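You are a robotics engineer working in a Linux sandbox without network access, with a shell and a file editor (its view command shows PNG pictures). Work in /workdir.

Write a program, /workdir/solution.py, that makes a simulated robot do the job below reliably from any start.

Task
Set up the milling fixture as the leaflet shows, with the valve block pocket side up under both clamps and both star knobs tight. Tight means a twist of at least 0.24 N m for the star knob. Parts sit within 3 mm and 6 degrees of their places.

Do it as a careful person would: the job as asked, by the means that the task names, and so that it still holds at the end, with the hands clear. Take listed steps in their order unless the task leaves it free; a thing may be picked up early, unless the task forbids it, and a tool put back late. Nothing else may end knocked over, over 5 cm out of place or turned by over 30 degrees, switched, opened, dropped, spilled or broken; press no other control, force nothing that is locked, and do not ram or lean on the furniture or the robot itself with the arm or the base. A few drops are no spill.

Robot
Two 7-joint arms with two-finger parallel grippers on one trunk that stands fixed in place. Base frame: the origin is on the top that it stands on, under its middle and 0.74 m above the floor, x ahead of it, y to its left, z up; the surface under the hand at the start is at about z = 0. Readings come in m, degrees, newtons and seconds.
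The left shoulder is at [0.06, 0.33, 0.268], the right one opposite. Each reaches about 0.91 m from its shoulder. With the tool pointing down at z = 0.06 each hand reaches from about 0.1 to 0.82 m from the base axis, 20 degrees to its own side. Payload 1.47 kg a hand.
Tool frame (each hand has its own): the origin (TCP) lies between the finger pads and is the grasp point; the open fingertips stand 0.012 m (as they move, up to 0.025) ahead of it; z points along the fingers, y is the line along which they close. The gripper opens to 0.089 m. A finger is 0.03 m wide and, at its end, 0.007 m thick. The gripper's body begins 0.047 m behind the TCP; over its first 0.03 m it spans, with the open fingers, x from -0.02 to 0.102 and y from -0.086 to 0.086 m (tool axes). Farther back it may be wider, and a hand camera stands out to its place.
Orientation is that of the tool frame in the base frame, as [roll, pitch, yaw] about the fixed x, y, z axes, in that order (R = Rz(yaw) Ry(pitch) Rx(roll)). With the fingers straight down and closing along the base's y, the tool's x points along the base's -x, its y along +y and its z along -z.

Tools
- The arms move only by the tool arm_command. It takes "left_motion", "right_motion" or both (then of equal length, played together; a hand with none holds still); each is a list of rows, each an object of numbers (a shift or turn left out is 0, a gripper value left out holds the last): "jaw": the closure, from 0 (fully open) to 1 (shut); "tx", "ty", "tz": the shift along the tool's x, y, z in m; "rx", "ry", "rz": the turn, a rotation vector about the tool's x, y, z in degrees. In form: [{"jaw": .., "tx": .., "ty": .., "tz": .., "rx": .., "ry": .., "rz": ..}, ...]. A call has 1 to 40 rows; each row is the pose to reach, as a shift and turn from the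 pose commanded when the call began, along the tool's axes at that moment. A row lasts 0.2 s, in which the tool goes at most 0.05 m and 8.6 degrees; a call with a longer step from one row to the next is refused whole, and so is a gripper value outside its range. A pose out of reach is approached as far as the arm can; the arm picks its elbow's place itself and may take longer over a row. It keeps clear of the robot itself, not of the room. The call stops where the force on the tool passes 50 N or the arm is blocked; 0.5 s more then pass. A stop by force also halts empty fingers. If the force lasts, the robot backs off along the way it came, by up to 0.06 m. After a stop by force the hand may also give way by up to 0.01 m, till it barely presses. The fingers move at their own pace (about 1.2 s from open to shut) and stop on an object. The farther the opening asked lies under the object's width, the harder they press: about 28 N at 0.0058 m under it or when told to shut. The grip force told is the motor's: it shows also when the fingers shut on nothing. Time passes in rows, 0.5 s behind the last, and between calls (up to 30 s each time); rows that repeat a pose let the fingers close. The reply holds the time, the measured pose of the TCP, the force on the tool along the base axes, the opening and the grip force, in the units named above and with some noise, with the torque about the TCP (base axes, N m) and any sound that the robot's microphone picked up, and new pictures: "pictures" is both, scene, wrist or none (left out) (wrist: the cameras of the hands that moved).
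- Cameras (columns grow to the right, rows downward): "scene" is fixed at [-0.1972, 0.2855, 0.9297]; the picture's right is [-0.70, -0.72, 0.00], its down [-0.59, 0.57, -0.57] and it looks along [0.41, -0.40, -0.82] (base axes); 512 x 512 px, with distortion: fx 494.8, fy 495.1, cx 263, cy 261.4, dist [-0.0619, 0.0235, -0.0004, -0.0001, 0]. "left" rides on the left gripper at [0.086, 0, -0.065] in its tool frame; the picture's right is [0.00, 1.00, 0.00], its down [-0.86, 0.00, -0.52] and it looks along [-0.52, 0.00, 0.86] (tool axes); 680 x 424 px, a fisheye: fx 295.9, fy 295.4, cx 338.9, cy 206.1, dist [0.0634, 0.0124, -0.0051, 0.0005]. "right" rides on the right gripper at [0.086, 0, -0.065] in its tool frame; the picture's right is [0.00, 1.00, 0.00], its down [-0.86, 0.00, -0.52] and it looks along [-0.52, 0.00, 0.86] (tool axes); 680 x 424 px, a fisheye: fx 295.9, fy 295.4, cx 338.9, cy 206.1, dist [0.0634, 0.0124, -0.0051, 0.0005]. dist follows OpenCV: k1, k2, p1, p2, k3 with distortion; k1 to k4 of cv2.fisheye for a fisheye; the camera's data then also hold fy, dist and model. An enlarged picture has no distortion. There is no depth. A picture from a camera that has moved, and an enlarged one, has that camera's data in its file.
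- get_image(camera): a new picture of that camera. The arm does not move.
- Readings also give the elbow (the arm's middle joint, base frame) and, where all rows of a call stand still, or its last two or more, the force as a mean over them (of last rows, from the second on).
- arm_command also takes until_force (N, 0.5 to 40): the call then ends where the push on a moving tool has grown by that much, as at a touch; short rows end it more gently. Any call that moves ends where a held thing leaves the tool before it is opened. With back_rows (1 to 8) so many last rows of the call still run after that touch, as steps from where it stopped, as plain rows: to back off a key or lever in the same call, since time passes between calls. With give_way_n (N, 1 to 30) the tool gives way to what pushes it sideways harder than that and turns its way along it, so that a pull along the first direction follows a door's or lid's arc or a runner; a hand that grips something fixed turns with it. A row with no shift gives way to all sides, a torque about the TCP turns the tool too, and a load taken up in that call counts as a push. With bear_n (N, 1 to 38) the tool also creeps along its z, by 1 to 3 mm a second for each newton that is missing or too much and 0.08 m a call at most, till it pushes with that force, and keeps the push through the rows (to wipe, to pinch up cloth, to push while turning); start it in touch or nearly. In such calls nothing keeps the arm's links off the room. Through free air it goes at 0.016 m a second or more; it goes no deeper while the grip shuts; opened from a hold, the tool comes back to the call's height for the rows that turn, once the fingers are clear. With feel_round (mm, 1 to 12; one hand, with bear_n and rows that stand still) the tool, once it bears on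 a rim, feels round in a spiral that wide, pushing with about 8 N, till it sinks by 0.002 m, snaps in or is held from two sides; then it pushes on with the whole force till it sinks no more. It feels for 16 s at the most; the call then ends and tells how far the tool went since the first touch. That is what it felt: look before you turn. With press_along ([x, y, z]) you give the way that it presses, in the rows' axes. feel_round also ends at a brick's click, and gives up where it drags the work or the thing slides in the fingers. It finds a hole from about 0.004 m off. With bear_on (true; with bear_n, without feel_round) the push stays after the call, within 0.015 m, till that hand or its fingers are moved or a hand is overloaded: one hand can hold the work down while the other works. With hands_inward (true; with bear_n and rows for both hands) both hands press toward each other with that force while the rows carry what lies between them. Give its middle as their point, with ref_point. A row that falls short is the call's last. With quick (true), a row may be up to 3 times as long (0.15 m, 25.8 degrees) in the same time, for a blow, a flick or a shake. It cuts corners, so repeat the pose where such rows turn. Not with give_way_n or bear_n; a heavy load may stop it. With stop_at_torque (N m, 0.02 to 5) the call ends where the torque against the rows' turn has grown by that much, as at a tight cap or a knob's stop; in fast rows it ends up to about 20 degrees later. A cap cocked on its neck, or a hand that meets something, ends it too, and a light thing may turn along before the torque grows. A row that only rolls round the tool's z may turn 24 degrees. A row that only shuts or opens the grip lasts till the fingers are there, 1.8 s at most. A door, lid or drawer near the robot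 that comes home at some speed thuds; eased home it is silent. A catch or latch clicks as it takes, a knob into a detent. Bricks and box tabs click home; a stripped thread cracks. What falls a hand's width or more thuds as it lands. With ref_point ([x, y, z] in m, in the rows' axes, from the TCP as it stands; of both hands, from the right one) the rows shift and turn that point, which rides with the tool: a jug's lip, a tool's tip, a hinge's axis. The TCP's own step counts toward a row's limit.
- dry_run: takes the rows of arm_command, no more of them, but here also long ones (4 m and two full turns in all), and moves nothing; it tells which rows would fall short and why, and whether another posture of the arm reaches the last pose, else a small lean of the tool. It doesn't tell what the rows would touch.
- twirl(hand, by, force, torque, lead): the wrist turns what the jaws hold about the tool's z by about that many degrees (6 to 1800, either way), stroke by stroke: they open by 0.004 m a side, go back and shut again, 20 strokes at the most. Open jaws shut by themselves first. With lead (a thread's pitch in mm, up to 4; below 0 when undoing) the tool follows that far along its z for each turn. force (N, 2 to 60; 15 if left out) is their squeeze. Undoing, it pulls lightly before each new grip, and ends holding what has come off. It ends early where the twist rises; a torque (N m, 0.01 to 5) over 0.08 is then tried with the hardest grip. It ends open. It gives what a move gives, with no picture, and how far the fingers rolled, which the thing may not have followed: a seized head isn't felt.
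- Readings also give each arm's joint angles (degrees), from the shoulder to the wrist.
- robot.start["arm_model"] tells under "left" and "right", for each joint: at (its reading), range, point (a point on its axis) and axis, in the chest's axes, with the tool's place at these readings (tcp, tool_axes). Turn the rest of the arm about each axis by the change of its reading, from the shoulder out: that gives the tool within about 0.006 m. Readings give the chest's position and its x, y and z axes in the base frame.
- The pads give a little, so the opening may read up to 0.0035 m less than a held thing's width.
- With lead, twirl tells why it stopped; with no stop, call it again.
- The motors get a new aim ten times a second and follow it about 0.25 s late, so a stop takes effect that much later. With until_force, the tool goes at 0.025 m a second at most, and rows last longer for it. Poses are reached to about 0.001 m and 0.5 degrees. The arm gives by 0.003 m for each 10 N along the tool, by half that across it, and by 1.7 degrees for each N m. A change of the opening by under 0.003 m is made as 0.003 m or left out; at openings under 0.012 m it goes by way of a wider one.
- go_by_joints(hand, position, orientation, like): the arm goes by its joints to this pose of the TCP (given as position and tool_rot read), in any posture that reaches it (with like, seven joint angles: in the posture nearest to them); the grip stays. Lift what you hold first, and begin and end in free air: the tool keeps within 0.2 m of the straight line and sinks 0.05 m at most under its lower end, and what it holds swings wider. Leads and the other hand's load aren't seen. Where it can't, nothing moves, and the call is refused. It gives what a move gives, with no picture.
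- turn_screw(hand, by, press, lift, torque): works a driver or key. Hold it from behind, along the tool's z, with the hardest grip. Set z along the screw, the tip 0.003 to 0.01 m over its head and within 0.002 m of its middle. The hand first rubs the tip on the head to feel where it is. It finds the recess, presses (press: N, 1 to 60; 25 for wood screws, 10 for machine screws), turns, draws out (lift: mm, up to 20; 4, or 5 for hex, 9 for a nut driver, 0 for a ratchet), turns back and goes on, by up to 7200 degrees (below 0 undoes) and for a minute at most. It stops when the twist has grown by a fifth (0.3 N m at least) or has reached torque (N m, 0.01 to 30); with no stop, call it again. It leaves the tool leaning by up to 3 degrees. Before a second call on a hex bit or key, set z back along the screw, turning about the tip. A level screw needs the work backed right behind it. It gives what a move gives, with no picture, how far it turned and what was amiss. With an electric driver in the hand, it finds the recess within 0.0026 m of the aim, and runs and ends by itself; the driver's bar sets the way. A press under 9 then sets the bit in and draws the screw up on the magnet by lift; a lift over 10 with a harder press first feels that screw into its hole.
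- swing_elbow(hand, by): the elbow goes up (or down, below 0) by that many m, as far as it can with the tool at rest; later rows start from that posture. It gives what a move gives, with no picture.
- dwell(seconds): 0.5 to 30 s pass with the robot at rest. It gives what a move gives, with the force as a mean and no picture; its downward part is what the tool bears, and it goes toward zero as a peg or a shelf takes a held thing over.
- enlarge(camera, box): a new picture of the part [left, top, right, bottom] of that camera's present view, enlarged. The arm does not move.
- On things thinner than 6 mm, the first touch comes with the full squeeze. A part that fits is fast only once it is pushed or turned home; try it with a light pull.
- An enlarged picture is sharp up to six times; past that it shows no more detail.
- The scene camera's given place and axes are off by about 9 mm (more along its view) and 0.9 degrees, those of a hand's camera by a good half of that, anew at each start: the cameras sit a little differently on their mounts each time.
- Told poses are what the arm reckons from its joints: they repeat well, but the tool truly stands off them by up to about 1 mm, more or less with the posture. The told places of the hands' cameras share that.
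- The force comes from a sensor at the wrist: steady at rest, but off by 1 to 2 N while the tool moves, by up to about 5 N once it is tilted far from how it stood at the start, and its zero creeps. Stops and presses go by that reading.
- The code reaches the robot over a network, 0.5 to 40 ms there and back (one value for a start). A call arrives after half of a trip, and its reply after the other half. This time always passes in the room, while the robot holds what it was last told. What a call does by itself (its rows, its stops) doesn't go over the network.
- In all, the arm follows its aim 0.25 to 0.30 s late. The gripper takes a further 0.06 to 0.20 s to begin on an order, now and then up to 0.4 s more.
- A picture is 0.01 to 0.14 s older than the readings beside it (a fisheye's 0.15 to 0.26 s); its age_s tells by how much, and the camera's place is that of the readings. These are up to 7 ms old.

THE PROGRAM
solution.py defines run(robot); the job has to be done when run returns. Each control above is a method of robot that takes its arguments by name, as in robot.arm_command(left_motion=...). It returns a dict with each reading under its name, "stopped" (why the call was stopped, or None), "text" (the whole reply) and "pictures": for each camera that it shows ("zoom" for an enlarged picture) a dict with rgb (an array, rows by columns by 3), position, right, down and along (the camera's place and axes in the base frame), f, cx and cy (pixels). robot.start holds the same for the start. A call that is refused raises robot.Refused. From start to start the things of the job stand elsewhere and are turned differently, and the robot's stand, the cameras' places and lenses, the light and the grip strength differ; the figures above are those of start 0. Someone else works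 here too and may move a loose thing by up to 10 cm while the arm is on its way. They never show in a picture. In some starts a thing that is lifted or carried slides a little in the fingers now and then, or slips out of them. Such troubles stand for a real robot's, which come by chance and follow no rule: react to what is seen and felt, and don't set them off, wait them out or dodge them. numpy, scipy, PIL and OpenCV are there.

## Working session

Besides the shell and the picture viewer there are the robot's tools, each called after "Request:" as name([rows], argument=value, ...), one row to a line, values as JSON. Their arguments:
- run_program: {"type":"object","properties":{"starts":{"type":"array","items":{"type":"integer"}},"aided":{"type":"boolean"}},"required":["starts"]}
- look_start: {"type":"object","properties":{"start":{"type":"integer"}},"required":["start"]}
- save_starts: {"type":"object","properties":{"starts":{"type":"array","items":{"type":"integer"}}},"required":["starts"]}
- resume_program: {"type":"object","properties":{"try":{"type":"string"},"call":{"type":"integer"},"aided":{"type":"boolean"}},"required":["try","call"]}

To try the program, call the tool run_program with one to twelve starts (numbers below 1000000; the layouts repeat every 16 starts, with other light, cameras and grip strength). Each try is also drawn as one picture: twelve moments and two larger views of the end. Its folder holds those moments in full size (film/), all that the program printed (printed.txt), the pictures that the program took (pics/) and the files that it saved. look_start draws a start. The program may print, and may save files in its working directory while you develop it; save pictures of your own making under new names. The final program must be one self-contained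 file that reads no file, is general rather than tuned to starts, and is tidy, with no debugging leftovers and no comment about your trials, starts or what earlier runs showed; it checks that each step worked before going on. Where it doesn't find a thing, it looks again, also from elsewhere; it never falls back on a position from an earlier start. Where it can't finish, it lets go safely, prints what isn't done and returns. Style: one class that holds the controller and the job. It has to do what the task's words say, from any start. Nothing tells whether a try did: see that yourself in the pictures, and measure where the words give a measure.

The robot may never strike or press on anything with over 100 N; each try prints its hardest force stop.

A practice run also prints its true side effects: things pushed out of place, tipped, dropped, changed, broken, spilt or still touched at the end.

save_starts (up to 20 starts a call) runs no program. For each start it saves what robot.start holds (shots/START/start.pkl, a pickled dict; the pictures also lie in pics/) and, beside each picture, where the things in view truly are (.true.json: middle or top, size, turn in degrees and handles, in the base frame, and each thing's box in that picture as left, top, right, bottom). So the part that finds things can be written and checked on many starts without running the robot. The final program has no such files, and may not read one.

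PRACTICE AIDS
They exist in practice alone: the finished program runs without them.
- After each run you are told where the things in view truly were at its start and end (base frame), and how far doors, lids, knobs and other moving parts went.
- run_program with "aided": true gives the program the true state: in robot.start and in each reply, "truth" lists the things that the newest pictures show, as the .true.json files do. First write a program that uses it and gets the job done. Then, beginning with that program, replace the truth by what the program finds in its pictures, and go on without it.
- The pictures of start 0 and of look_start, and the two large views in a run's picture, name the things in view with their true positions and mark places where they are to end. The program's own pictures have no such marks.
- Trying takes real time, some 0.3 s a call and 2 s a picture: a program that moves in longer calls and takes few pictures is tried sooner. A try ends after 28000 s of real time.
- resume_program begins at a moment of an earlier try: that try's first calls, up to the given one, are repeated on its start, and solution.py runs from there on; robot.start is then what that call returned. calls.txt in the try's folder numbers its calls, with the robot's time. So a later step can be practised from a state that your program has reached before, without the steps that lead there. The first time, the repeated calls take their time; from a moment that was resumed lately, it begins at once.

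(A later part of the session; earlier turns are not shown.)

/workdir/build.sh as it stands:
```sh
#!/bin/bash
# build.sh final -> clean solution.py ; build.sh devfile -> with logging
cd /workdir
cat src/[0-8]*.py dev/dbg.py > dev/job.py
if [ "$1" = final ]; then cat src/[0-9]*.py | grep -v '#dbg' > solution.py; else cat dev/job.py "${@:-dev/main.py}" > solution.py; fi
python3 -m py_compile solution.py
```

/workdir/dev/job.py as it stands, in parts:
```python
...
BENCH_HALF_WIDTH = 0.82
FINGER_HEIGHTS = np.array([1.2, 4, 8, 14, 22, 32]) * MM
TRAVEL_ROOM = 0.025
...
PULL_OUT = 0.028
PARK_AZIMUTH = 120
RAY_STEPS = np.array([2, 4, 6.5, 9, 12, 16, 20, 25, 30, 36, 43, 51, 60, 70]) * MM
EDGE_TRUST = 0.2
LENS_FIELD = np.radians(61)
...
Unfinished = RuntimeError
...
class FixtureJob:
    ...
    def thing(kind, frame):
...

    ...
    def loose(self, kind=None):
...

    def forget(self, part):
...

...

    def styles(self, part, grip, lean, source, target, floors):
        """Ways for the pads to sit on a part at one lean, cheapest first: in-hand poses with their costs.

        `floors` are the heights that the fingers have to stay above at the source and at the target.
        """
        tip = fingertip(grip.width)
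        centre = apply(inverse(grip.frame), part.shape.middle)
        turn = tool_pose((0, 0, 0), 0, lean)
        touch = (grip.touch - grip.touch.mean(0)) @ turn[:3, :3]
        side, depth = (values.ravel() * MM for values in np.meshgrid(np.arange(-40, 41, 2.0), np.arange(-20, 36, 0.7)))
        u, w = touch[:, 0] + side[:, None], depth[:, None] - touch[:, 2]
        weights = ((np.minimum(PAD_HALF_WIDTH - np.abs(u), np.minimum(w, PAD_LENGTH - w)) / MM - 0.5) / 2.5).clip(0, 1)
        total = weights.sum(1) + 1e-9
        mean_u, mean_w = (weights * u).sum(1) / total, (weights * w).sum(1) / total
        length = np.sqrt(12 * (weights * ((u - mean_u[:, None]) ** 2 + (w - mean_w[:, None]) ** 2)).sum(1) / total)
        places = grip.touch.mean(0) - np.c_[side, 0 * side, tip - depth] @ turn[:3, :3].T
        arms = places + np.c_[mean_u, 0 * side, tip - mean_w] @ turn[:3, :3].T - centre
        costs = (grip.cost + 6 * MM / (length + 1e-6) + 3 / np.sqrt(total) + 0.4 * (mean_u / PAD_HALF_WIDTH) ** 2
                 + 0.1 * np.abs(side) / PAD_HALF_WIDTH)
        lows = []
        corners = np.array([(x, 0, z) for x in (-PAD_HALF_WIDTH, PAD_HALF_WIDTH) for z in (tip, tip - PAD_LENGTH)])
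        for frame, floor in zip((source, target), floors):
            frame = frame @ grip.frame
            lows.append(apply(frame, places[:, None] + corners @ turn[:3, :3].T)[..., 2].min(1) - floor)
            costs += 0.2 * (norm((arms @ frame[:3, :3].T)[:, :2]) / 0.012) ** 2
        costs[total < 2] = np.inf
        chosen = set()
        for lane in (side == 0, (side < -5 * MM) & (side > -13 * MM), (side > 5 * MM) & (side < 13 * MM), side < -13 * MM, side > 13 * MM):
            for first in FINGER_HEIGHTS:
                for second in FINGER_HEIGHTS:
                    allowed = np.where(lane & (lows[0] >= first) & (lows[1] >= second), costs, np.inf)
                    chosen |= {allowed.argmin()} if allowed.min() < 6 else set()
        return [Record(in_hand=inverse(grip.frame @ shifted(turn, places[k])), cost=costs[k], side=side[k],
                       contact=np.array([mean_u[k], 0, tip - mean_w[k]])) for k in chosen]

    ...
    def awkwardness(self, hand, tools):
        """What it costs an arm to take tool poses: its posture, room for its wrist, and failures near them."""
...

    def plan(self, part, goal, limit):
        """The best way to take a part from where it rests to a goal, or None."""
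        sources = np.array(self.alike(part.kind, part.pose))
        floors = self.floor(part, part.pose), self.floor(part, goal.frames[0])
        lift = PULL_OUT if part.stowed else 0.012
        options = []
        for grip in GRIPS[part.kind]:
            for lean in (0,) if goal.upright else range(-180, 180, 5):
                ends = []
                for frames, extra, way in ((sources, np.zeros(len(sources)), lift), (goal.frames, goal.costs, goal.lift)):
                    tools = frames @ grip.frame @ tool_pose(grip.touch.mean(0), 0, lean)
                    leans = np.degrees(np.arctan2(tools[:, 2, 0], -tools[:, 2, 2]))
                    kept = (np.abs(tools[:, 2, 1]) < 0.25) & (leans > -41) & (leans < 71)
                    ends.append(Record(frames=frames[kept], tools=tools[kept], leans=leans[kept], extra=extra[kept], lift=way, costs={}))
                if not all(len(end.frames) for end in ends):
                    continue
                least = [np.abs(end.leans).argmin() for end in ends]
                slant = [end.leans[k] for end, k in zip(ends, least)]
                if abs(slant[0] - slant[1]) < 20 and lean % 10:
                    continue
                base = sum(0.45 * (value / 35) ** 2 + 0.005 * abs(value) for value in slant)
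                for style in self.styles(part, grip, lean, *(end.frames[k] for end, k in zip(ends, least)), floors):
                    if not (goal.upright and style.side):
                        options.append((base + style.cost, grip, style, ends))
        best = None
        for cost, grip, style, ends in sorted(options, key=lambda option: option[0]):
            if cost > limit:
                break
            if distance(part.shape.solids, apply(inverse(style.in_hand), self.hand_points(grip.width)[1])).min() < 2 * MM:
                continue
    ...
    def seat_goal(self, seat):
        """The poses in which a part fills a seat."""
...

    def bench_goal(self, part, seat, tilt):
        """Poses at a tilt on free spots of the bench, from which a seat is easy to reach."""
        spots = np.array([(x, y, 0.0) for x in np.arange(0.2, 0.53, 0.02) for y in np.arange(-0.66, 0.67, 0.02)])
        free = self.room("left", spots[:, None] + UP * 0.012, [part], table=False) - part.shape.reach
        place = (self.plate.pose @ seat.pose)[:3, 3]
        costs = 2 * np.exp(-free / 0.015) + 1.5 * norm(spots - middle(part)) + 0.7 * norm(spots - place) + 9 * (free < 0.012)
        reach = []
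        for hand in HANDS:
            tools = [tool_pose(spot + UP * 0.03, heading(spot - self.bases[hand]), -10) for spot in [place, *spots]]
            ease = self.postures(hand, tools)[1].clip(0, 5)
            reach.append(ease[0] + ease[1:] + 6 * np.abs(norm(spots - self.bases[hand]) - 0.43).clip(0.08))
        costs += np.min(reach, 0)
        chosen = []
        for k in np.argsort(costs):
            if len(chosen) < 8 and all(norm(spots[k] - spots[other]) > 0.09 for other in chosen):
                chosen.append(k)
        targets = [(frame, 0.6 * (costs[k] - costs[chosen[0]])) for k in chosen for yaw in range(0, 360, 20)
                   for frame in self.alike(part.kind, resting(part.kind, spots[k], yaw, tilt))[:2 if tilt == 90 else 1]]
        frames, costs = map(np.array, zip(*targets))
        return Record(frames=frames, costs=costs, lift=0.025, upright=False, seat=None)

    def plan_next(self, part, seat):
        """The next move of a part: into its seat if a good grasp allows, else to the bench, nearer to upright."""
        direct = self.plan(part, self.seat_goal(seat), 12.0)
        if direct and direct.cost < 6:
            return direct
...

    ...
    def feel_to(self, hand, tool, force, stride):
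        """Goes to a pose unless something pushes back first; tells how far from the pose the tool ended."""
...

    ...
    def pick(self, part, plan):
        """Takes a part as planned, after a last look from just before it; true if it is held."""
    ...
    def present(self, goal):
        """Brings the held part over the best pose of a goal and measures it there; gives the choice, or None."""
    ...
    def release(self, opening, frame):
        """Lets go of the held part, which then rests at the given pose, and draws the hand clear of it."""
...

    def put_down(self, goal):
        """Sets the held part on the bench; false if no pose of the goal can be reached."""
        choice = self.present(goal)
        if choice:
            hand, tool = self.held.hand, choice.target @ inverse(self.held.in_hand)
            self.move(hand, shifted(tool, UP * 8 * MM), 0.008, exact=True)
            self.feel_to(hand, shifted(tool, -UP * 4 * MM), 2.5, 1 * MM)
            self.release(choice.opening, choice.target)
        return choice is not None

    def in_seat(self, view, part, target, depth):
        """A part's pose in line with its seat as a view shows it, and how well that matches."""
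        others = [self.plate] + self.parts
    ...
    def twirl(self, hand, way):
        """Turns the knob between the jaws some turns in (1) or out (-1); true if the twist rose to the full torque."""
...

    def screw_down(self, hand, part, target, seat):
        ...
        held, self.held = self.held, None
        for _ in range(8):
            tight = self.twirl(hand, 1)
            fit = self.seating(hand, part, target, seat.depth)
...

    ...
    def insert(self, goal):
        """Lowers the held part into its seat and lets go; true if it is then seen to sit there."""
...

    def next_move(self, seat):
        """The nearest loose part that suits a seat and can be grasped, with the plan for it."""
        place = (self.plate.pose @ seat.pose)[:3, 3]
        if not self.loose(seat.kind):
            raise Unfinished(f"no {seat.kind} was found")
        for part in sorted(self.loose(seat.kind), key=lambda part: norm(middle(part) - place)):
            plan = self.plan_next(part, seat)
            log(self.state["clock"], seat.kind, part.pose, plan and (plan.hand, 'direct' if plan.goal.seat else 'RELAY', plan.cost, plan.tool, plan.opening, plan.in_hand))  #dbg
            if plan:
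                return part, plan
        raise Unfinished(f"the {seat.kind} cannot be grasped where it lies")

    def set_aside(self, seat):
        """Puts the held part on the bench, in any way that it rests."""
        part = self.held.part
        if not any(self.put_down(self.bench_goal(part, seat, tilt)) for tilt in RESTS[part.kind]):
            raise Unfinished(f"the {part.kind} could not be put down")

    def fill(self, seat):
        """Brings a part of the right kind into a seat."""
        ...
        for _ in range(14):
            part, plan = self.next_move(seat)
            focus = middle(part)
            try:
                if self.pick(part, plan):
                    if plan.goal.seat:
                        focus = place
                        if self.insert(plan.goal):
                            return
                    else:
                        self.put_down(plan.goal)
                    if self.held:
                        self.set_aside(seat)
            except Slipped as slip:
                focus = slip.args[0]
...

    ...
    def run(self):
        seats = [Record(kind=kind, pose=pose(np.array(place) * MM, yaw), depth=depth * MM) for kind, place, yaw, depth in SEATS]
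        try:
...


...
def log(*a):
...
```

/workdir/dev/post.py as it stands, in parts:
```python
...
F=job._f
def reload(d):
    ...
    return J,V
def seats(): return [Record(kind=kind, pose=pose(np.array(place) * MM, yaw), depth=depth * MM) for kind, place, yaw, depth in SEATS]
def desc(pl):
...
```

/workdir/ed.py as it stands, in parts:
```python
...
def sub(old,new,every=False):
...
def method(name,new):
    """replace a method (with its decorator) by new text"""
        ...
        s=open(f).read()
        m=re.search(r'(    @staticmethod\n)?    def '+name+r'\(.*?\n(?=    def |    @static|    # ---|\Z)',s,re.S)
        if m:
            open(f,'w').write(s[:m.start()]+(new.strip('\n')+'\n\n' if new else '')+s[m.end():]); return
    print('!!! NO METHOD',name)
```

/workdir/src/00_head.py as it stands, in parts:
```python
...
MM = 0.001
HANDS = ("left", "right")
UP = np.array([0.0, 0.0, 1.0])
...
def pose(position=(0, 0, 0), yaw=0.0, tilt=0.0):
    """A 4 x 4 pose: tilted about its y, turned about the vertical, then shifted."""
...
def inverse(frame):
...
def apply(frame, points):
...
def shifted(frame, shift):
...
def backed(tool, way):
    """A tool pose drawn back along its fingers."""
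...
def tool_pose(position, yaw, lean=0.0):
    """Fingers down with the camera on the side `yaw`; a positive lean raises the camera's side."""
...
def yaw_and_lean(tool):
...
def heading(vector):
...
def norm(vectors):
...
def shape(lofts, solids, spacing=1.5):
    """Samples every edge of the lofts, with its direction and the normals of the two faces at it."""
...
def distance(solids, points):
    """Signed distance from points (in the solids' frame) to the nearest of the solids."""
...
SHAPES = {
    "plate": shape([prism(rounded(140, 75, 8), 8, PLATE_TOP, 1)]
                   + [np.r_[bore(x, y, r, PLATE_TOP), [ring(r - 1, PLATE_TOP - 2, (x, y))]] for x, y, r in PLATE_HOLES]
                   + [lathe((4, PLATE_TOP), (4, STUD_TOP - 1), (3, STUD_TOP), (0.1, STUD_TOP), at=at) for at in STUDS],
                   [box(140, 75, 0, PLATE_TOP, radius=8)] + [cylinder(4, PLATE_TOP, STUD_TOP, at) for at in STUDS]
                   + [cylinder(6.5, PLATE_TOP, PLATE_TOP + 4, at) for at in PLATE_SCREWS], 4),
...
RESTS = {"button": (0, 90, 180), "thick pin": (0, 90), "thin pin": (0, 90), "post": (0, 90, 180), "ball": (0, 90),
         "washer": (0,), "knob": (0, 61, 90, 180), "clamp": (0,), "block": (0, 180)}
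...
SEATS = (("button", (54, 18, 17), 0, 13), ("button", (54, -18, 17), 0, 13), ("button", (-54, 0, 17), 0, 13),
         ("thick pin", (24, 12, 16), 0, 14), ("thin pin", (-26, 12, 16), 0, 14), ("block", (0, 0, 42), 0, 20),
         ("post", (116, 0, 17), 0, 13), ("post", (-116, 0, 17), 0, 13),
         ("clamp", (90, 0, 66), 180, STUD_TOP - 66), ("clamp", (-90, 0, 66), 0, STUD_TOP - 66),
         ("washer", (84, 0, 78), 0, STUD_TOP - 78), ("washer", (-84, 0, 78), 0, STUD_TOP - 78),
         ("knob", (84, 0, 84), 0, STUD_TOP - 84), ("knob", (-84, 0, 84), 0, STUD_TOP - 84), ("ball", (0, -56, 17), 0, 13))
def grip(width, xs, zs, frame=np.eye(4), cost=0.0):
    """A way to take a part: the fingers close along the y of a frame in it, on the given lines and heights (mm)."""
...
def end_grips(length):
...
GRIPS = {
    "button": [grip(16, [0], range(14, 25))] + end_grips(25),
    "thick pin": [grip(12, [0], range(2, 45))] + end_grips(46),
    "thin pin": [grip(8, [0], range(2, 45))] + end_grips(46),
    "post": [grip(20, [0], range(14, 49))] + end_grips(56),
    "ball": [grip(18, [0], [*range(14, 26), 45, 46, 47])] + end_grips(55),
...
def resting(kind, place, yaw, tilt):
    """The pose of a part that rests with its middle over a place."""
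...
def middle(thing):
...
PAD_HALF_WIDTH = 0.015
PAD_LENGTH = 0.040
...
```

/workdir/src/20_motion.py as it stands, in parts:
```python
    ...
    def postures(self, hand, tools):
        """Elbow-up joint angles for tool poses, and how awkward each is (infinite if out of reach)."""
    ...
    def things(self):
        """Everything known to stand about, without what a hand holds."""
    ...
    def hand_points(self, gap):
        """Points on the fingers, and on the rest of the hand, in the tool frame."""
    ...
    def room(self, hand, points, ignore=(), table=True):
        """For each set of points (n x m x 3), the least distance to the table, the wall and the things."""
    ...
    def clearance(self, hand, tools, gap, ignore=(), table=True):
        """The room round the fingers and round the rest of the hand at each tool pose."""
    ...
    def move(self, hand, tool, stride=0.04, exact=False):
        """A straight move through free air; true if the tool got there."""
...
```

```bash
cd /workdir && python3 - <<'E'
from ed import *
sub('''    "button": [grip(16, [0], range(14, 25))] + end_grips(25),''','''    "button": [grip(16, [0], range(14, 25)), grip(10, [0], range(1, 13), cost=0.8)] + end_grips(25),''')
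sub('''    def styles(self, part, grip, lean, source, target, floors):
        """Ways for the pads to sit on a part at one lean, cheapest first: in-hand poses with their costs.

        `floors` are the heights that the fingers have to stay above at the source and at the target.
        """''','''    def styles(self, part, grip, lean, source, target, floors, thorough):
        """Ways for the pads to sit on a part at one lean: in-hand poses with their costs.

        `floors` are the heights that the fingers have to stay above at the source and at the target.
        A thorough list has many ways, else there is only the cheapest for each height and side.
        """''')
sub('''        u, w = touch[:, 0] + side[:, None], depth[:, None] - touch[:, 2]
        weights = ((np.minimum(PAD_HALF_WIDTH - np.abs(u), np.minimum(w, PAD_LENGTH - w)) / MM - 0.5) / 2.5).clip(0, 1)
''','''
        def on_pad(points):
            points = (points - grip.touch.mean(0)) @ turn[:3, :3]
            u, w = points[:, 0] + side[:, None], depth[:, None] - points[:, 2]
            return u, w, np.minimum(PAD_HALF_WIDTH - np.abs(u), np.minimum(w, PAD_LENGTH - w))

        outline = apply(inverse(grip.frame), part.shape.points[::3])
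        blocked = (on_pad(outline[np.abs(outline[:, 1]) > grip.width / 2 + 0.6 * MM])[2] > -1.5 * MM).any(1)
        u, w, inside = on_pad(grip.touch)
        weights = ((inside / MM - 0.5) / 2.5).clip(0, 1)
''')
sub('''        touch = (grip.touch - grip.touch.mean(0)) @ turn[:3, :3]
''','')
sub('''        costs[total < 2] = np.inf
        chosen = set()
''','''        costs[(total < 2) | blocked | (np.minimum(*lows) < FINGER_HEIGHTS[0])] = np.inf
        chosen = set(5 * np.flatnonzero(costs[::5] < 6)) if thorough else set()
''')
sub('''    def plan(self, part, goal, limit):''','''    def plan(self, part, goal, limit, thorough=False):''')
sub('''*(end.frames[k] for end, k in zip(ends, least)), floors):''','''*(end.frames[k] for end, k in zip(ends, least)), floors, thorough):''')
sub('''        return Record(frames=frames, costs=costs, lift=0.025, upright=False, seat=None)''','''        return Record(frames=frames, costs=costs, lift=0.025, upright=False, seat=None, topples=tilt == TOPPLING_TILT)''')
method('plan_next','''    @staticmethod
    def rests_ahead(part):
        """The tilts at which to put a part down next: nearer to upright first, and last as it is."""
        tilt = np.degrees(np.arccos(part.pose[2, 2].clip(-1, 1)))
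        if "pin" in part.kind or part.kind == "washer":
            tilt = min(tilt, 180 - tilt)
        return (TOPPLING_TILT if part.kind == "button" else 90, 180) if tilt > 135 else (0, 90) if tilt > 30 else (0,)

    def plan_next(self, part, seat):
        """The next move of a part: into its seat if a good grasp allows, else to the bench."""
        direct = self.plan(part, self.seat_goal(seat), 12.0)
        if direct and direct.cost < 6:
            return direct
        for rest in self.rests_ahead(part):
            goal = self.bench_goal(part, seat, rest)
            relay = self.plan(part, goal, (direct.cost - 2.5) / 1.5 if direct else 12.0)
            if relay:
                return relay
        return direct or self.plan(part, goal, 16.0, thorough=True)
''')
sub('''PARK_AZIMUTH = 120
''','''PARK_AZIMUTH = 120
TOPPLING_TILT = 122
''')
E
./build.sh && cd dev && cat > t15.py <<'E'
from post import *
import sys
J,V=reload(sys.argv[1]); k=int(sys.argv[2]); J.failures=[]; J.phantoms=[]
seat=seats()[k]
part=J.loose(seat.kind)[0]; print(F(part.pose))
for th in (False,True):
  for name,goal in [('seat',J.seat_goal(seat))]+[(r,J.bench_goal(part,seat,r)) for r in J.rests_ahead(part)]:
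    t=time.time(); pl=J.plan(part,goal,30,th)
    print(th,name,f'{time.time()-t:.1f}s',pl and (pl.hand,round(pl.cost,1),pl.width,F(pl.tool),F(pl.place.tool),F(pl.in_hand),(pl.contact*1000).round(1)))
E
python3 t15.py 022_start1 2; python3 t15.py 022_start7 2
```

```text
<[ 155.5 -342.3   -0. ] yaw -0.0 z [-0.  0.  1.]>
False seat 1.0s None
False 0 1.7s None
True seat 1.0s None
True 0 2.2s None
<[ 168.9 -325.8   25. ] yaw 180.0 lean -0.0>
False seat 0.0s None
False 122 2.5s ('left', np.float64(6.4), 0.01, '<[ 185.9 -322.8   36.4] yaw 10.0 lean -30.0>', '<[385.6 -30.4  40.7] yaw -120.0 lean 28.0>', '<[-9.2  0.  18.5] yaw 180.0 z [0.5   0.    0.866]>', array([-7.7,  0. , 21.2]))
False 180 2.6s ('left', np.float64(6.2), 0.01, '<[ 185.9 -322.8   36.4] yaw 10.0 lean -30.0>', '<[388.6 -55.   36.4] yaw -60.0 lean -30.0>', '<[-9.2  0.  18.5] yaw 180.0 z [0.5   0.    0.866]>', array([-7.7,  0. , 21.2]))
True seat 0.0s None
True 122 2.7s ('left', np.float64(6.4), 0.01, '<[ 185.9 -322.8   36.4] yaw 10.0 lean -30.0>', '<[385.6 -30.4  40.7] yaw -120.0 lean 28.0>', '<[-9.2  0.  18.5] yaw 180.0 z [0.5   0.    0.866]>', array([-7.7,  0. , 21.2]))
True 180 2.8s ('left', np.float64(6.2), 0.01, '<[ 185.9 -322.8   36.4] yaw 10.0 lean -30.0>', '<[388.6 -55.   36.4] yaw -60.0 lean -30.0>', '<[-9.2  0.  18.5] yaw 180.0 z [0.5   0.    0.866]>', array([-7.7,  0. , 21.2]))
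```

```bash
cd /workdir && python3 - <<'E'
from ed import *
sub('''                if abs(slant[0] - slant[1]) < 20 and lean % 10:''','''                if abs(slant[0] - slant[1]) < 20 and lean % 10 and not thorough:''')
E
./build.sh && cd dev && python3 t15.py 022_start1 2; cat > t17.py <<'E'
from post import *
J,V=reload('022_start1')
print(np.array(J.arms['right']['range']))
part=J.loose('button')[0]
for l in (-20,-25,-30,-35,-40):
    t=backed(tool_pose(np.r_[middle(part)[:2],0.02],0,l),0.019)
    a,c=J.postures('right',[t,backed(t,0.03)]); print(l,a.round(),c)
    cl=J.hand_points(0.022)
    for th in J.things():
        d=[distance(th.shape.solids,apply(inverse(th.pose)@t,c)).min() for c in cl]
        if min(d)<0.012: print('   ',th.kind,np.round(d,4))
E
python3 t17.py
```

```text
<[ 155.5 -342.3   -0. ] yaw -0.0 z [-0.  0.  1.]>
False seat 0.9s None
False 0 1.5s None
True seat 1.7s None
True 0 3.6s ('right', np.float64(7.0), 0.016, '<[ 172.9 -345.4   33.7] yaw -10.0 lean -35.0>', '<[ 353.5 -551.3   33.7] yaw -40.0 lean -35.0>', '<[ 4.9  0.  37.8] yaw 0.0 lean -35.0>', array([-7.1,  0. , 20.7]))
[[-175.  175.]
 [-116.  118.]
 [-175.  175.]
 [  -3.  181.]
 [-175.  175.]
 [ -95.  178.]
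 [-175.  175.]]
-20 [[ -4. -41.   0. 184.  -2.  57.  -3.]
 [ -4. -45.   0. 180.  -1.  65.  -3.]] [inf inf]
    column guard [-0.0008  0.0026]
    button [0.003  0.0276]
-25 [[ -4. -30.   0. 180.  -2.  56.  -2.]
 [ -3. -34.   0. 176.  -2.  64.  -2.]] [   inf 2.6881]
    column guard [0.0003 0.0112]
    button [0.003  0.0272]
    thin pin [0.0882 0.0082]
-30 [[ -3. -22.   0. 175.  -2.  57.  -2.]
 [ -3. -25.   0. 171.  -2.  64.  -2.]] [2.5178 1.6625]
    column guard [0.0001 0.0145]
    button [0.003  0.0269]
    thin pin [0.0862 0.0051]
-35 [[ -3. -14.   0. 171.  -2.  58.  -1.]
 [ -3. -17.   0. 167.  -2.  65.  -2.]] [1.5588 0.8885]
    column guard [-0.0001  0.0176]
    holder [0.015 0.006]
    button [0.003  0.0267]
    thin pin [0.0844 0.005 ]
-40 [[ -3.  -7.   0. 167.  -2.  61.  -1.]
 [ -3.  -9.   0. 163.  -2.  67.  -1.]] [0.8387 0.3592]
    column guard [0.0009 0.0208]
    holder [ 0.0128 -0.0058]
    button [0.003  0.0265]
    washer [0.1329 0.0105]
    thin pin [ 0.0829 -0.0002]
```

```bash
cd /workdir && python3 - <<'E'
from ed import *
sub('''            for lean in (0,) if goal.upright else range(-180, 180, 5):''','''            for lean in (0,) if goal.upright else np.arange(-180, 180, 2.5 if thorough else 5):''')
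method('put_down','''    def put_down(self, goal):
        """Sets the held part on the bench, or topples it there; false if no pose of the goal can be reached."""
        choice = self.present(goal)
        if choice:
            hand, part, tool = self.held.hand, self.held.part, choice.target @ inverse(self.held.in_hand)
            self.move(hand, shifted(tool, UP * 8 * MM), 0.008, exact=True)
            self.feel_to(hand, shifted(tool, -UP * 4 * MM), 2.5, 1 * MM)
            self.release(choice.opening, choice.target)
            if goal.topples:
                self.forget(part)
        return choice is not None
''')
method('next_move','''    def next_move(self, seat):
        """The nearest loose part that suits a seat and can be grasped, or else one in its way, with the plan for it."""
        place = (self.plate.pose @ seat.pose)[:3, 3]
        wanted = sorted(self.loose(seat.kind), key=lambda part: norm(middle(part) - place))
        if not wanted:
            raise Unfinished(f"no {seat.kind} was found")
        for part in wanted:
            plan = self.plan_next(part, seat)
            log(self.state["clock"], seat.kind, part.pose, plan and (plan.hand, 'direct' if plan.goal.seat else 'RELAY', plan.cost, plan.tool, plan.opening, plan.in_hand))  #dbg
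            if plan:
                return part, plan
        for part in sorted(self.loose(), key=lambda part: norm(middle(part) - middle(wanted[0]))):
            if part.kind != seat.kind and norm(middle(part) - middle(wanted[0])) < 0.13:
                plan = self.plan(part, self.bench_goal(part, seat, self.rests_ahead(part)[-1], middle(wanted[0])), 12.0)
                log('  BLOCKER', part.kind, part.pose, plan and plan.tool)  #dbg
                if plan:
                    return part, plan
        raise Unfinished(f"the {seat.kind} cannot be grasped where it lies")
''')
sub('''    def bench_goal(self, part, seat, tilt):
        """Poses at a tilt on free spots of the bench, from which a seat is easy to reach."""''','''    def bench_goal(self, part, seat, tilt, shunned=(0, 0, 0)):
        """Poses at a tilt on free spots of the bench, from which a seat is easy to reach, away from a shunned place."""''')
sub(''' + 0.7 * norm(spots - place) + 9 * (free < 0.012)
''',''' + 0.7 * norm(spots - place)
        costs += 9 * ((free < 0.012) | (norm(spots - shunned) < 0.16))
''')
sub('''            part, plan = self.next_move(seat)
            focus = middle(part)
''','''            part, plan = self.next_move(seat)
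''')
sub('''                if self.pick(part, plan):
                    if plan.goal.seat:
                        focus = place
                        if self.insert(plan.goal):
                            return
                    else:
                        self.put_down(plan.goal)
                    if self.held:
                        self.set_aside(seat)
''','''                if self.pick(part, plan):
                    if plan.goal.seat is None:
                        self.put_down(plan.goal)
                    elif self.insert(plan.goal):
                        return
                    if self.held:
                        self.set_aside(seat)
                focus = middle(part)
''')
sub('''        for _ in range(8):
            tight = self.twirl(hand, 1)''','''        part.pose = target
        for _ in range(8):
            tight = self.twirl(hand, 1)''')
E
./build.sh && cd dev && python3 t15.py 022_start1 2; cat > t18.py <<'E'
from post import *
import sys
J,V=reload(sys.argv[1]); J.failures=[]; J.phantoms=[]
rng=np.random.default_rng(int(sys.argv[2]))
S=seats()
J.parts=[]
for kind in RESTS:
    seat=next(s for s in S if s.kind==kind)
    for tilt in RESTS[kind][1:]:
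        while 1:
            spot=np.array([rng.uniform(.15,.5),rng.uniform(-.6,.6),0])
            if J.room('left',spot[None,None]+UP*.012,[],table=False)[0]>SHAPES[kind].reach+0.01: break
        part=J.thing(kind,resting(kind,spot,rng.uniform(0,360),tilt)); J.parts=[part]
        out=[]
        for k in range(5):
            t=time.time(); pl=J.plan_next(part,seat)
            if pl is None: out.append('NONE'); break
            out.append(f"{pl.hand[0]} c{pl.cost:.1f} w{pl.width*1000:.0f} l{yaw_and_lean(pl.tool)[1]:.0f}>{yaw_and_lean(pl.place.tool)[1]:.0f} {time.time()-t:.0f}s")
            if pl.goal.seat: out.append('SEAT'); break
            part.pose=pl.place.tool@pl.in_hand
            out.append(f"t{np.degrees(np.arccos(part.pose[2,2].clip(-1,1))):.0f}")
            if pl.goal.topples: part.pose=resting(kind,middle(part)*(1,1,0),heading(part.pose[:3,2]),90)
        print(kind,tilt,spot.round(2),' | '.join(out))
        J.parts=[]
E
python3 t18.py 022_start1 0
```

```text
<[ 155.5 -342.3   -0. ] yaw -0.0 z [-0.  0.  1.]>
False seat 1.0s None
False 0 1.8s None
True seat 3.9s None
True 0 7.9s ('right', np.float64(6.7), 0.016, '<[ 173.5 -345.5   32.8] yaw -10.0 lean -32.5>', '<[ 354.  -551.8   32.8] yaw -40.0 lean -32.5>', '<[ 2.2  0.  37.5] yaw 0.0 lean -32.5>', array([-8.8,  0. , 20.2]))
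button 90 [ 0.16 -0.58  0.  ] r c6.9 w16 l-35>55 2s | t0 | r c2.9 w16 l-0>-0 1s | SEAT
button 180 [0.41 0.05 0.  ] r c4.7 w10 l-35>23 3s | t122 | r c2.0 w16 l0>0 3s | t90 | r c1.9 w16 l0>0 3s | t90 | r c1.9 w16 l0>0 3s | t90 | r c1.9 w16 l0>0 3s | t90
thick pin 90 [ 0.44 -0.6   0.  ] r c1.5 w12 l0>0 3s | t90 | r c1.2 w12 l0>0 3s | t90 | r c1.2 w12 l0>0 3s | t90 | r c1.2 w12 l0>0 3s | t90 | r c1.2 w12 l0>0 3s | t90
thin pin 90 [0.16 0.28 0.  ] r c7.1 w46 l-30>-30 6s | t90 | r c1.4 w8 l0>0 2s | t90 | r c1.3 w8 l0>0 2s | t90 | r c1.3 w8 l0>0 2s | t90 | r c1.3 w8 l0>0 2s | t90
post 90 [0.38 0.18 0.  ] r c1.1 w20 l0>0 2s | t90 | r c1.1 w20 l0>0 2s | t90 | r c1.1 w20 l0>0 2s | t90 | r c1.1 w20 l0>0 2s | t90 | r c1.1 w20 l0>0 2s | t90
post 180 [0.28 0.6  0.  ] l c5.6 w20 l-40>50 2s | t90 | l c5.6 w20 l50>-40 1s | SEAT
ball 90 [0.39 0.18 0.  ] r c1.7 w18 l0>0 3s | t90 | r c1.7 w18 l0>0 3s | t90 | r c1.7 w18 l0>0 3s | t90 | r c1.7 w18 l0>0 3s | t90 | r c1.7 w18 l0>0 3s | t90
knob 61 [0.4  0.03 0.  ] r c3.3 w35 l-26>35 3s | t0 | r c1.3 w35 l0>-0 0s | SEAT
knob 90 [0.32 0.47 0.  ] l c5.3 w35 l-35>55 1s | t0 | l c1.4 w35 l-0>-0 0s | SEAT
knob 180 [ 0.46 -0.33  0.  ] r c6.9 w35 l55>-35 2s | t90 | r c6.6 w35 l-30>60 2s | t0 | r c1.2 w35 l-0>-0 0s | SEAT
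block 180 [ 0.46 -0.53  0.  ] r c7.3 w56 l-35>55 2s | t90 | r c8.2 w56 l-40>50 3s | SEAT
```

```bash
cd /workdir && python3 - <<'E'
from ed import *
sub('''        frames, costs = map(np.array, zip(*targets))
        return Record(''','''        frames, costs = map(np.array, zip(*targets))
        if tilt % 180:
            costs += self.righting_costs(part, frames)
        return Record(''')
sub('''    @staticmethod
    def rests_ahead(part):''','''    def righting_costs(self, part, frames):
        """How hard it would be to stand a part up again from poses on its side."""
        costs = []
        for turn, lean in ((0, -38), (180, 52)):
            tools = np.array([backed(tool_pose(apply(frame, part.shape.middle) + UP * 0.01, heading(frame[:3, 2]) + turn, lean), 0.02)
                              for frame in frames])
            for hand in HANDS:
                room = self.clearance(hand, tools, 0.03, [part], table=False)[1]
                costs.append(self.awkwardness(hand, tools) + 2 * np.exp(-room.clip(-0.02) / 0.01))
        return np.min(costs, 0).clip(0, 6)

    @staticmethod
    def rests_ahead(part):''')
E
./build.sh && cd dev && (python3 t18.py 022_start1 0 > ../tmp/o1.txt & python3 t18.py 022_start7 1; wait; cat ../tmp/o1.txt)
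```

```text
button 90 [0.33 0.54 0.  ] l c7.1 w16 l-35>55 2s | t0 | l c2.7 w16 l-0>0 1s | SEAT
button 180 [0.3  0.39 0.  ] r c4.9 w10 l-35>23 3s | t122 | l c7.2 w16 l-35>55 2s | t0 | l c2.8 w16 l0>0 1s | SEAT
thick pin 90 [0.41 0.05 0.  ] r c1.8 w12 l0>0 4s | t90 | r c1.7 w12 l0>0 4s | t90 | r c1.7 w12 l0>0 4s | t90 | r c1.7 w12 l0>0 3s | t90 | r c1.7 w12 l0>0 3s | t90
thin pin 90 [ 0.43 -0.24  0.  ] l c2.4 w8 l0>0 3s | t90 | l c2.0 w8 l0>0 2s | t90 | l c2.0 w8 l0>0 3s | t90 | l c2.0 w8 l0>0 3s | t90 | l c2.0 w8 l0>0 3s | t90
post 90 [ 0.41 -0.26  0.  ] l c5.7 w20 l-20>70 1s | SEAT
post 180 [0.49 0.55 0.  ] l c5.7 w20 l60>-30 3s | t90 | l c5.3 w20 l-30>60 1s | SEAT
ball 90 [0.21 0.56 0.  ] l c3.1 w18 l-20>-20 5s | t90 | l c2.9 w18 l-10>-10 4s | t90 | l c2.5 w18 l-10>-10 4s | t90 | l c2.5 w18 l-10>-10 4s | t90 | l c2.5 w18 l-10>-10 3s | t90
knob 61 [0.19 0.15 0.  ] l c2.8 w35 l-31>30 3s | t0 | l c1.3 w35 l-0>-0 0s | SEAT
knob 90 [0.36 0.5  0.  ] l c5.2 w35 l-35>55 2s | t0 | l c1.3 w35 l-0>-0 0s | SEAT
knob 180 [ 0.34 -0.05  0.  ] l c6.6 w35 l55>-35 3s | t90 | r c5.0 w35 l-35>55 2s | t0 | l c1.3 w35 l0>-0 0s | SEAT
block 180 [0.37 0.42 0.  ] l c1.1 w56 l-10>-10 3s | t180 | l c1.1 w56 l-10>-10 4s | t180 | l c1.1 w56 l-10>-10 4s | t180 | l c1.1 w56 l-10>-10 4s | t180 | l c1.1 w56 l-10>-10 4s | t180
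button 90 [ 0.16 -0.58  0.  ] r c6.9 w16 l-35>55 2s | t0 | r c2.9 w16 l-0>-0 1s | SEAT
button 180 [0.41 0.05 0.  ] r c5.0 w10 l-40>18 4s | t122 | l c7.2 w16 l-35>55 2s | t0 | l c2.9 w16 l-10>-10 1s | SEAT
thick pin 90 [ 0.44 -0.6   0.  ] r c2.0 w12 l0>0 3s | t90 | r c1.9 w12 l0>0 3s | t90 | r c1.9 w12 l0>0 3s | t90 | r c1.9 w12 l0>0 3s | t90 | r c1.9 w12 l0>0 3s | t90
thin pin 90 [0.16 0.28 0.  ] r c7.9 w46 l-30>-30 7s | t90 | r c1.9 w8 l0>0 2s | t90 | r c1.9 w8 l0>0 2s | t90 | r c1.9 w8 l0>0 2s | t90 | r c1.9 w8 l0>0 3s | t90
post 90 [0.38 0.18 0.  ] r c1.6 w20 l0>0 3s | t90 | r c5.8 w20 l50>-40 1s | SEAT
post 180 [0.28 0.6  0.  ] l c6.0 w20 l-40>50 2s | t90 | l c5.6 w20 l50>-40 1s | SEAT
ball 90 [0.39 0.18 0.  ] r c2.2 w18 l0>0 4s | t90 | r c2.2 w18 l0>0 4s | t90 | r c2.2 w18 l0>0 4s | t90 | r c2.2 w18 l0>0 4s | t90 | r c2.2 w18 l0>0 4s | t90
knob 61 [0.4  0.03 0.  ] r c3.3 w35 l-26>35 3s | t0 | r c1.3 w35 l0>-0 0s | SEAT
knob 90 [0.32 0.47 0.  ] l c5.3 w35 l-35>55 1s | t0 | l c1.4 w35 l-0>-0 0s | SEAT
knob 180 [ 0.46 -0.33  0.  ] r c7.3 w35 l-40>50 2s | t90 | r c5.2 w35 l-30>60 2s | t0 | r c1.2 w35 l-0>-0 0s | SEAT
block 180 [ 0.46 -0.53  0.  ] r c7.5 w56 l-35>55 2s | t90 | r c8.2 w56 l-40>50 4s | SEAT
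```

```bash
cd /workdir && grep -h "thick pin <" runs/022_start4/log.txt | cut -c1-250; cd dev; cat > t19.py <<'E'
from post import *
import sys
J,V=reload('022_start7'); J.failures=[]; J.phantoms=[]
S=seats()
for kind in ('thick pin','thin pin','ball'):
  seat=next(s for s in S if s.kind==kind)
  for yaw in (0,90,180):
    part=J.thing(kind,resting(kind,(0.35,0.2,0),yaw,90)); J.parts=[part]
    for name,goal in [('seat',J.seat_goal(seat)),(0,J.bench_goal(part,seat,0))]:
        pl=J.plan(part,goal,30)
        print(kind,yaw,name,pl and (pl.hand,round(pl.cost,1),pl.width,F(pl.tool),F(pl.place.tool),(pl.contact*1000).round(1)))
  g=GRIPS[kind][0]
  up=resting(kind,(0.35,0.2,0),0,0)
  for lean in (-35,-40,50,55,125,130,-125,-130,140,-140):
    print(lean,[(round(s.cost,1),round(s.side*1000)) for s in J.styles(part,g,lean,part.pose,up,(0,0),False)])
E
python3 t19.py
```

```text
found thick pin <[  37.7 -536.1    6. ] yaw 5.4 z [0.992 0.124 0.   ]> 1.403
322.4 thick pin <[  37.7 -536.1    6. ] yaw 5.4 z [0.992 0.124 0.   ]> (right, direct, 10.11, <[  40.2 -535.8   30.4] yaw -172.9 lean -40.0>, 0.024, <[17.6  0.  17.1] yaw 180.0 z [-0.766  0.     0.643]>)
thick pin 0 seat ('left', np.float64(6.6), 0.012, '<[370.5 200.   30.5] yaw 0.0 lean -40.0>', '<[ 290.4 -226.4   59.3] yaw -179.9 lean 50.1>', array([11.6,  0. , 22.2]))
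thick pin 0 0 ('right', np.float64(5.7), 0.012, '<[357.3 200.   30.6] yaw 0.0 lean -30.0>', '<[452.3 238.7  30.3] yaw 120.0 lean 60.0>', array([10.8,  0. , 22.2]))
thick pin 90 seat ('left', np.float64(6.7), 0.012, '<[350.  179.5  30.5] yaw -90.0 lean -40.0>', '<[ 290.4 -226.4   59.3] yaw -179.9 lean 50.1>', array([11.6,  0. , 22.2]))
thick pin 90 0 ('left', np.float64(6.5), 0.012, '<[350.  192.7  30.6] yaw -90.0 lean -30.0>', '<[447.7 -21.3  30.3] yaw 60.0 lean 60.0>', array([10.8,  0. , 22.2]))
thick pin 180 seat ('left', np.float64(6.6), 0.012, '<[370.5 200.   30.5] yaw -0.0 lean -40.0>', '<[ 290.4 -226.4   59.3] yaw -179.9 lean 50.1>', array([11.6,  0. , 22.2]))
thick pin 180 0 ('right', np.float64(5.7), 0.012, '<[357.3 200.   30.6] yaw -0.0 lean -30.0>', '<[452.3 238.7  30.3] yaw 120.0 lean 60.0>', array([10.8,  0. , 22.2]))
-35 [(np.float64(2.9), 18), (np.float64(3.2), 22), (np.float64(3.1), 20)]
-40 [(np.float64(3.1), 20), (np.float64(2.9), 18), (np.float64(3.4), 22)]
50 [(np.float64(3.0), 6), (np.float64(2.7), 8), (np.float64(3.1), 0)]
55 [(np.float64(3.7), 0), (np.float64(3.2), 0), (np.float64(3.0), 6), (np.float64(2.9), 10)]
125 [(np.float64(3.0), -14), (np.float64(3.0), -16), (np.float64(3.1), -20), (np.float64(3.3), -24)]
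130 [(np.float64(3.2), -24), (np.float64(3.7), -26), (np.float64(2.9), -18)]
-125 []
-130 []
140 [(np.float64(3.2), -22), (np.float64(3.0), -18)]
-140 []
thin pin 0 seat None
thin pin 0 0 None
thin pin 90 seat None
thin pin 90 0 None
thin pin 180 seat None
thin pin 180 0 None
-35 []
-40 []
50 []
55 []
125 []
130 []
-125 []
-130 []
140 []
-140 []
ball 0 seat ('left', np.float64(7.4), 0.018000000000000002, '<[374.6 200.   30.6] yaw 0.0 lean -35.0>', '<[ 347.9 -233.7   68.8] yaw -129.9 lean 55.1>', array([ 7.4,  0. , 21.2]))
ball 0 0 ('right', np.float64(5.3), 0.018000000000000002, '<[350.6 200.   31.2] yaw 0.0 lean -35.0>', '<[431.1 260.8  28.1] yaw 120.0 lean 55.0>', array([ 7.7,  0. , 21.7]))
ball 90 seat ('left', np.float64(7.7), 0.018000000000000002, '<[350.  224.6  30.6] yaw 90.0 lean -35.0>', '<[ 347.9 -233.7   68.8] yaw -129.9 lean 55.1>', array([ 7.4,  0. , 21.2]))
ball 90 0 ('right', np.float64(6.2), 0.018000000000000002, '<[350.  198.5  30.6] yaw 90.0 lean -25.0>', '<[430.8 261.3  26. ] yaw 120.0 lean 65.0>', array([ 4.5,  0. , 21.7]))
ball 180 seat ('right', np.float64(10.4), 0.018000000000000002, '<[326.3 200.   30.7] yaw 180.0 lean -30.0>', '<[ 344.9 -269.1   67.9] yaw 120.1 lean 60.0>', array([ 6.4,  0. , 21.4]))
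ball 180 0 ('right', np.float64(5.6), 0.018000000000000002, '<[349.4 200.   31.2] yaw 180.0 lean -35.0>', '<[431.1 260.8  28.1] yaw 120.0 lean 55.0>', array([ 7.7,  0. , 21.7]))
-35 [(np.float64(4.6), 22), (np.float64(4.6), 22), (np.float64(4.8), 24)]
-40 [(np.float64(4.6), 22), (np.float64(5.0), 26)]
50 [(np.float64(3.0), 8), (np.float64(3.1), 12), (np.float64(2.1), 10), (np.float64(4.5), -8)]
55 [(np.float64(4.5), -10), (np.float64(4.7), -6), (np.float64(3.3), 6), (np.float64(2.2), 10)]
125 [(np.float64(4.4), -12), (np.float64(4.6), -24), (np.float64(4.7), -28), (np.float64(4.9), -28), (np.float64(5.3), -30), (np.float64(4.4), -12)]
130 [(np.float64(4.9), -28), (np.float64(4.9), -28), (np.float64(4.6), -24), (np.float64(4.2), -12)]
-125 [(np.float64(2.1), -10)]
-130 [(np.float64(2.3), -10)]
140 [(np.float64(5.0), -26), (np.float64(4.6), -22), (np.float64(4.7), -24)]
-140 [(np.float64(2.1), -12), (np.float64(2.8), -14), (np.float64(2.3), -10)]
```

```bash
cd /workdir && python3 - <<'E'
from ed import *
sub('''FINGER_HEIGHTS = np.array([1.2, 4, 8, 14, 22, 32]) * MM''','''FINGER_HEIGHTS = np.array([0.3, 1.2, 4, 8, 14, 22, 32]) * MM''')
sub('''            costs += 0.2 * (norm((arms @ frame[:3, :3].T)[:, :2]) / 0.012) ** 2
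        costs[(total < 2) | blocked''','''            costs += 0.2 * (norm((arms @ frame[:3, :3].T)[:, :2]) / 0.012) ** 2 + 0.8 * (lows[-1] < FINGER_HEIGHTS[1])
        costs[(total < 1.8) | blocked''')
sub('''        if tilt % 180:
            costs += self.righting_costs(part, frames)''','''        if tilt:
            costs += self.righting_costs(part, frames)''')
method('righting_costs','''    def righting_costs(self, part, frames):
        """How hard it would be to turn a part on toward upright from each of some poses."""
        places = apply(frames[0], part.shape.middle) - frames[0, :3, 3] + frames[:, :3, 3]
        places[:, :2] = (frames[:, :3, :3] @ part.shape.middle + frames[:, :3, 3])[:, :2]
        costs = []
        for turn, lean in ((0, -38), (180, 52)):
            tools = np.array([backed(tool_pose(place + UP * 0.01, heading(frame[:3, 2] + 0.01 * frame[:3, 0]) + turn, lean), 0.02)
                              for place, frame in zip(places, frames)])
            for hand in HANDS:
                room = self.clearance(hand, tools, 0.03, [part], table=False)[1]
                costs.append(self.awkwardness(hand, tools) + 2 * np.exp(-room.clip(-0.02) / 0.01))
        return np.min(costs, 0).clip(0, 6)
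''')
sub('''        places = apply(frames[0], part.shape.middle) - frames[0, :3, 3] + frames[:, :3, 3]
        places[:, :2] = (frames[:, :3, :3] @ part.shape.middle + frames[:, :3, 3])[:, :2]
''','''        places = frames[:, :3, :3] @ part.shape.middle + frames[:, :3, 3]
''')
method('plan_next','''    def plan_next(self, part, seat):
        """The next move of a part: into its seat if a good grasp allows, else to the bench."""
        best = self.plan(part, self.seat_goal(seat), 12.0)
        if best and best.cost < 6:
            return best
        total, rests = best.cost if best else np.inf, self.rests_ahead(part)
        for rest in rests:
            goal = self.bench_goal(part, seat, rest)
            ahead = 2.5 + rest / 13 + 3 * seat.relays * (rest == rests[-1])
            relay = self.plan(part, goal, min(12.0, total - ahead))
            if relay:
                best, total = relay, relay.cost + ahead
        return best or self.plan(part, goal, 16.0, thorough=True)
''')
sub('''                    if plan.goal.seat is None:
                        self.put_down(plan.goal)
''','''                    if plan.goal.seat is None:
                        seat.relays += 1
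                        self.put_down(plan.goal)
''')
sub('''        seats = [Record(kind=kind, pose=pose(np.array(place) * MM, yaw), depth=depth * MM) for kind, place, yaw, depth in SEATS]''','''        seats = [Record(kind=kind, pose=pose(np.array(place) * MM, yaw), depth=depth * MM, relays=0)
                 for kind, place, yaw, depth in SEATS]''')
E
sed -i 's/depth=depth \* MM) for kind/depth=depth * MM, relays=0) for kind/' dev/post.py
sed -i 's/            part.pose=pl.place.tool@pl.in_hand/            seat.relays+=1; part.pose=pl.place.tool@pl.in_hand/; s/        out=\[\]/        out=[]; seat.relays=0/' dev/t18.py
./build.sh && cd dev && (python3 t18.py 022_start1 0 > ../tmp/o1.txt & python3 t18.py 022_start7 1; wait; cat ../tmp/o1.txt)
```

```text
button 90 [0.33 0.54 0.  ] l c7.1 w16 l-35>55 3s | t0 | l c2.7 w16 l-0>0 1s | SEAT
button 180 [0.3  0.39 0.  ] r c4.9 w10 l-35>23 4s | t122 | l c7.2 w16 l-35>55 3s | t0 | l c2.8 w16 l0>0 1s | SEAT
thick pin 90 [0.41 0.05 0.  ] r c7.0 w12 l60>-30 3s | SEAT
thin pin 90 [ 0.43 -0.24  0.  ] l c2.4 w8 l0>0 5s | t90 | l c8.3 w8 l-40>50 3s | SEAT
post 90 [ 0.41 -0.26  0.  ] l c5.7 w20 l-20>70 1s | SEAT
post 180 [0.49 0.55 0.  ] l c5.7 w20 l60>-30 3s | t90 | l c5.3 w20 l-30>60 1s | SEAT
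ball 90 [0.21 0.56 0.  ] l c9.6 w18 l-35>55 3s | SEAT
knob 61 [0.19 0.15 0.  ] l c2.8 w35 l-31>30 4s | t0 | l c1.3 w35 l-0>-0 0s | SEAT
knob 90 [0.36 0.5  0.  ] l c5.2 w35 l-35>55 3s | t0 | l c1.3 w35 l-0>-0 0s | SEAT
knob 180 [ 0.34 -0.05  0.  ] l c6.6 w35 l55>-35 3s | t90 | r c5.0 w35 l-35>55 3s | t0 | l c1.3 w35 l0>-0 0s | SEAT
block 180 [0.37 0.42 0.  ] l c1.4 w56 l-10>-10 4s | t180 | l c1.3 w56 l-10>-10 5s | t180 | l c1.3 w56 l-10>-10 5s | t180 | l c1.3 w56 l-10>-10 4s | t180 | l c1.3 w56 l-10>-10 4s | t180
button 90 [ 0.16 -0.58  0.  ] r c6.9 w16 l-35>55 3s | t0 | r c2.9 w16 l-0>-0 1s | SEAT
button 180 [0.41 0.05 0.  ] r c5.0 w10 l-40>18 5s | t122 | l c7.2 w16 l-35>55 3s | t0 | l c2.9 w16 l-10>-10 1s | SEAT
thick pin 90 [ 0.44 -0.6   0.  ] r c7.9 w12 l-40>50 4s | SEAT
thin pin 90 [0.16 0.28 0.  ] r c7.9 w46 l-30>-30 10s | t90 | l c9.1 w8 l-25>65 4s | SEAT
post 90 [0.38 0.18 0.  ] l c7.4 w20 l-25>65 4s | SEAT
post 180 [0.28 0.6  0.  ] l c6.0 w20 l-40>50 3s | t90 | l c5.6 w20 l50>-40 1s | SEAT
ball 90 [0.39 0.18 0.  ] l c9.8 w18 l-25>65 4s | SEAT
knob 61 [0.4  0.03 0.  ] r c3.3 w35 l-26>35 4s | t0 | r c1.3 w35 l0>-0 0s | SEAT
knob 90 [0.32 0.47 0.  ] l c5.3 w35 l-35>55 3s | t0 | l c1.4 w35 l-0>-0 0s | SEAT
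knob 180 [ 0.46 -0.33  0.  ] r c7.3 w35 l-40>50 3s | t90 | r c5.2 w35 l-30>60 3s | t0 | r c1.2 w35 l-0>-0 0s | SEAT
block 180 [ 0.46 -0.53  0.  ] r c7.5 w56 l-35>55 3s | t90 | r c4.4 w56 l-40>50 4s | t0 | r c1.2 w56 l0>0 1s | SEAT
```

```bash
cd /workdir/dev; cat > t19.py <<'E'
from post import *
import sys
J,V=reload('022_start7'); J.failures=[]; J.phantoms=[]
S=seats()
for kind in ('block',):
  seat=next(s for s in S if s.kind==kind)
  for yaw in (0,45,90,135):
    part=J.thing(kind,resting(kind,(0.37,0.42,0),yaw,180)); J.parts=[part]
    for name,goal in [(90,J.bench_goal(part,seat,90))]:
        pl=J.plan(part,goal,30)
        print(kind,yaw,name,goal.costs.min(),pl and (pl.hand,round(pl.cost,1),pl.width,F(pl.tool),F(pl.place.tool),(pl.contact*1000).round(1)))
print(np.unique(goal.frames[:,:3,3].round(1),axis=0))
E
python3 t19.py
```

```text
block 0 90 0.010972489096589745 ('left', np.float64(4.7), 0.056, '<[373.9 420.   28. ] yaw 0.0 lean -35.0>', '<[497.2 364.3  68.9] yaw 80.0 lean 55.0>', array([ 2.7,  0. , 11.5]))
block 45 90 0.010972489096589745 ('left', np.float64(4.7), 0.056, '<[372.7 422.7  28. ] yaw 45.0 lean -35.0>', '<[497.2 364.3  68.9] yaw 80.0 lean 55.0>', array([ 2.7,  0. , 11.5]))
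block 90 90 0.010972489096589745 ('left', np.float64(4.7), 0.056, '<[370.  423.9  28. ] yaw 90.0 lean -35.0>', '<[497.2 364.3  68.9] yaw 80.0 lean 55.0>', array([ 2.7,  0. , 11.5]))
block 135 90 0.010972489096589745 ('left', np.float64(5.1), 0.056, '<[367.3 422.7  28. ] yaw 135.0 lean -35.0>', '<[497.2 364.3  68.9] yaw 80.0 lean 55.0>', array([ 2.7,  0. , 11.5]))
[[0.3 0.1 0.1]
 [0.3 0.5 0.1]
 [0.4 0.1 0.1]
 [0.4 0.2 0.1]
 [0.4 0.3 0.1]
 [0.4 0.4 0.1]
 [0.4 0.5 0.1]
 [0.5 0.2 0.1]
 [0.5 0.3 0.1]
 [0.5 0.4 0.1]
 [0.5 0.5 0.1]]
```

```bash
cd /workdir && python3 - <<'E'
from ed import *
sub('''heading(frame[:3, 2] + 0.01 * frame[:3, 0])''','''heading(frame[:3, 2] - 0.01 * frame[:3, 0])''')
E
./build.sh && cd dev && python3 t18.py 022_start7 1 | tail -1; python3 t15.py 022_start7 2 | head -4; cd ..; python3 -c "import solution" && echo ok
```

```text
block 180 [0.37 0.42 0.  ] l c1.7 w56 l-10>-10 4s | t180 | r c4.2 w56 l-35>55 3s | t90 | l c4.5 w56 l-40>50 3s | t0 | l c1.2 w56 l-0>0 1s | SEAT
<[ 168.9 -325.8   25. ] yaw 180.0 lean -0.0>
False seat 0.0s None
False 122 3.6s ('left', np.float64(6.7), 0.01, '<[ 185.9 -322.8   36.4] yaw 10.0 lean -30.0>', '<[369.5 -43.8  40.7] yaw 20.0 lean 28.0>', '<[-9.2  0.  18.5] yaw 180.0 z [0.5   0.    0.866]>', array([-7.7,  0. , 21.2]))
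False 180 3.5s ('left', np.float64(6.4), 0.01, '<[ 185.9 -322.8   36.4] yaw 10.0 lean -30.0>', '<[388.6 -55.   36.4] yaw -60.0 lean -30.0>', '<[-9.2  0.  18.5] yaw 180.0 z [0.5   0.    0.866]>', array([-7.7,  0. , 21.2]))
ok
```

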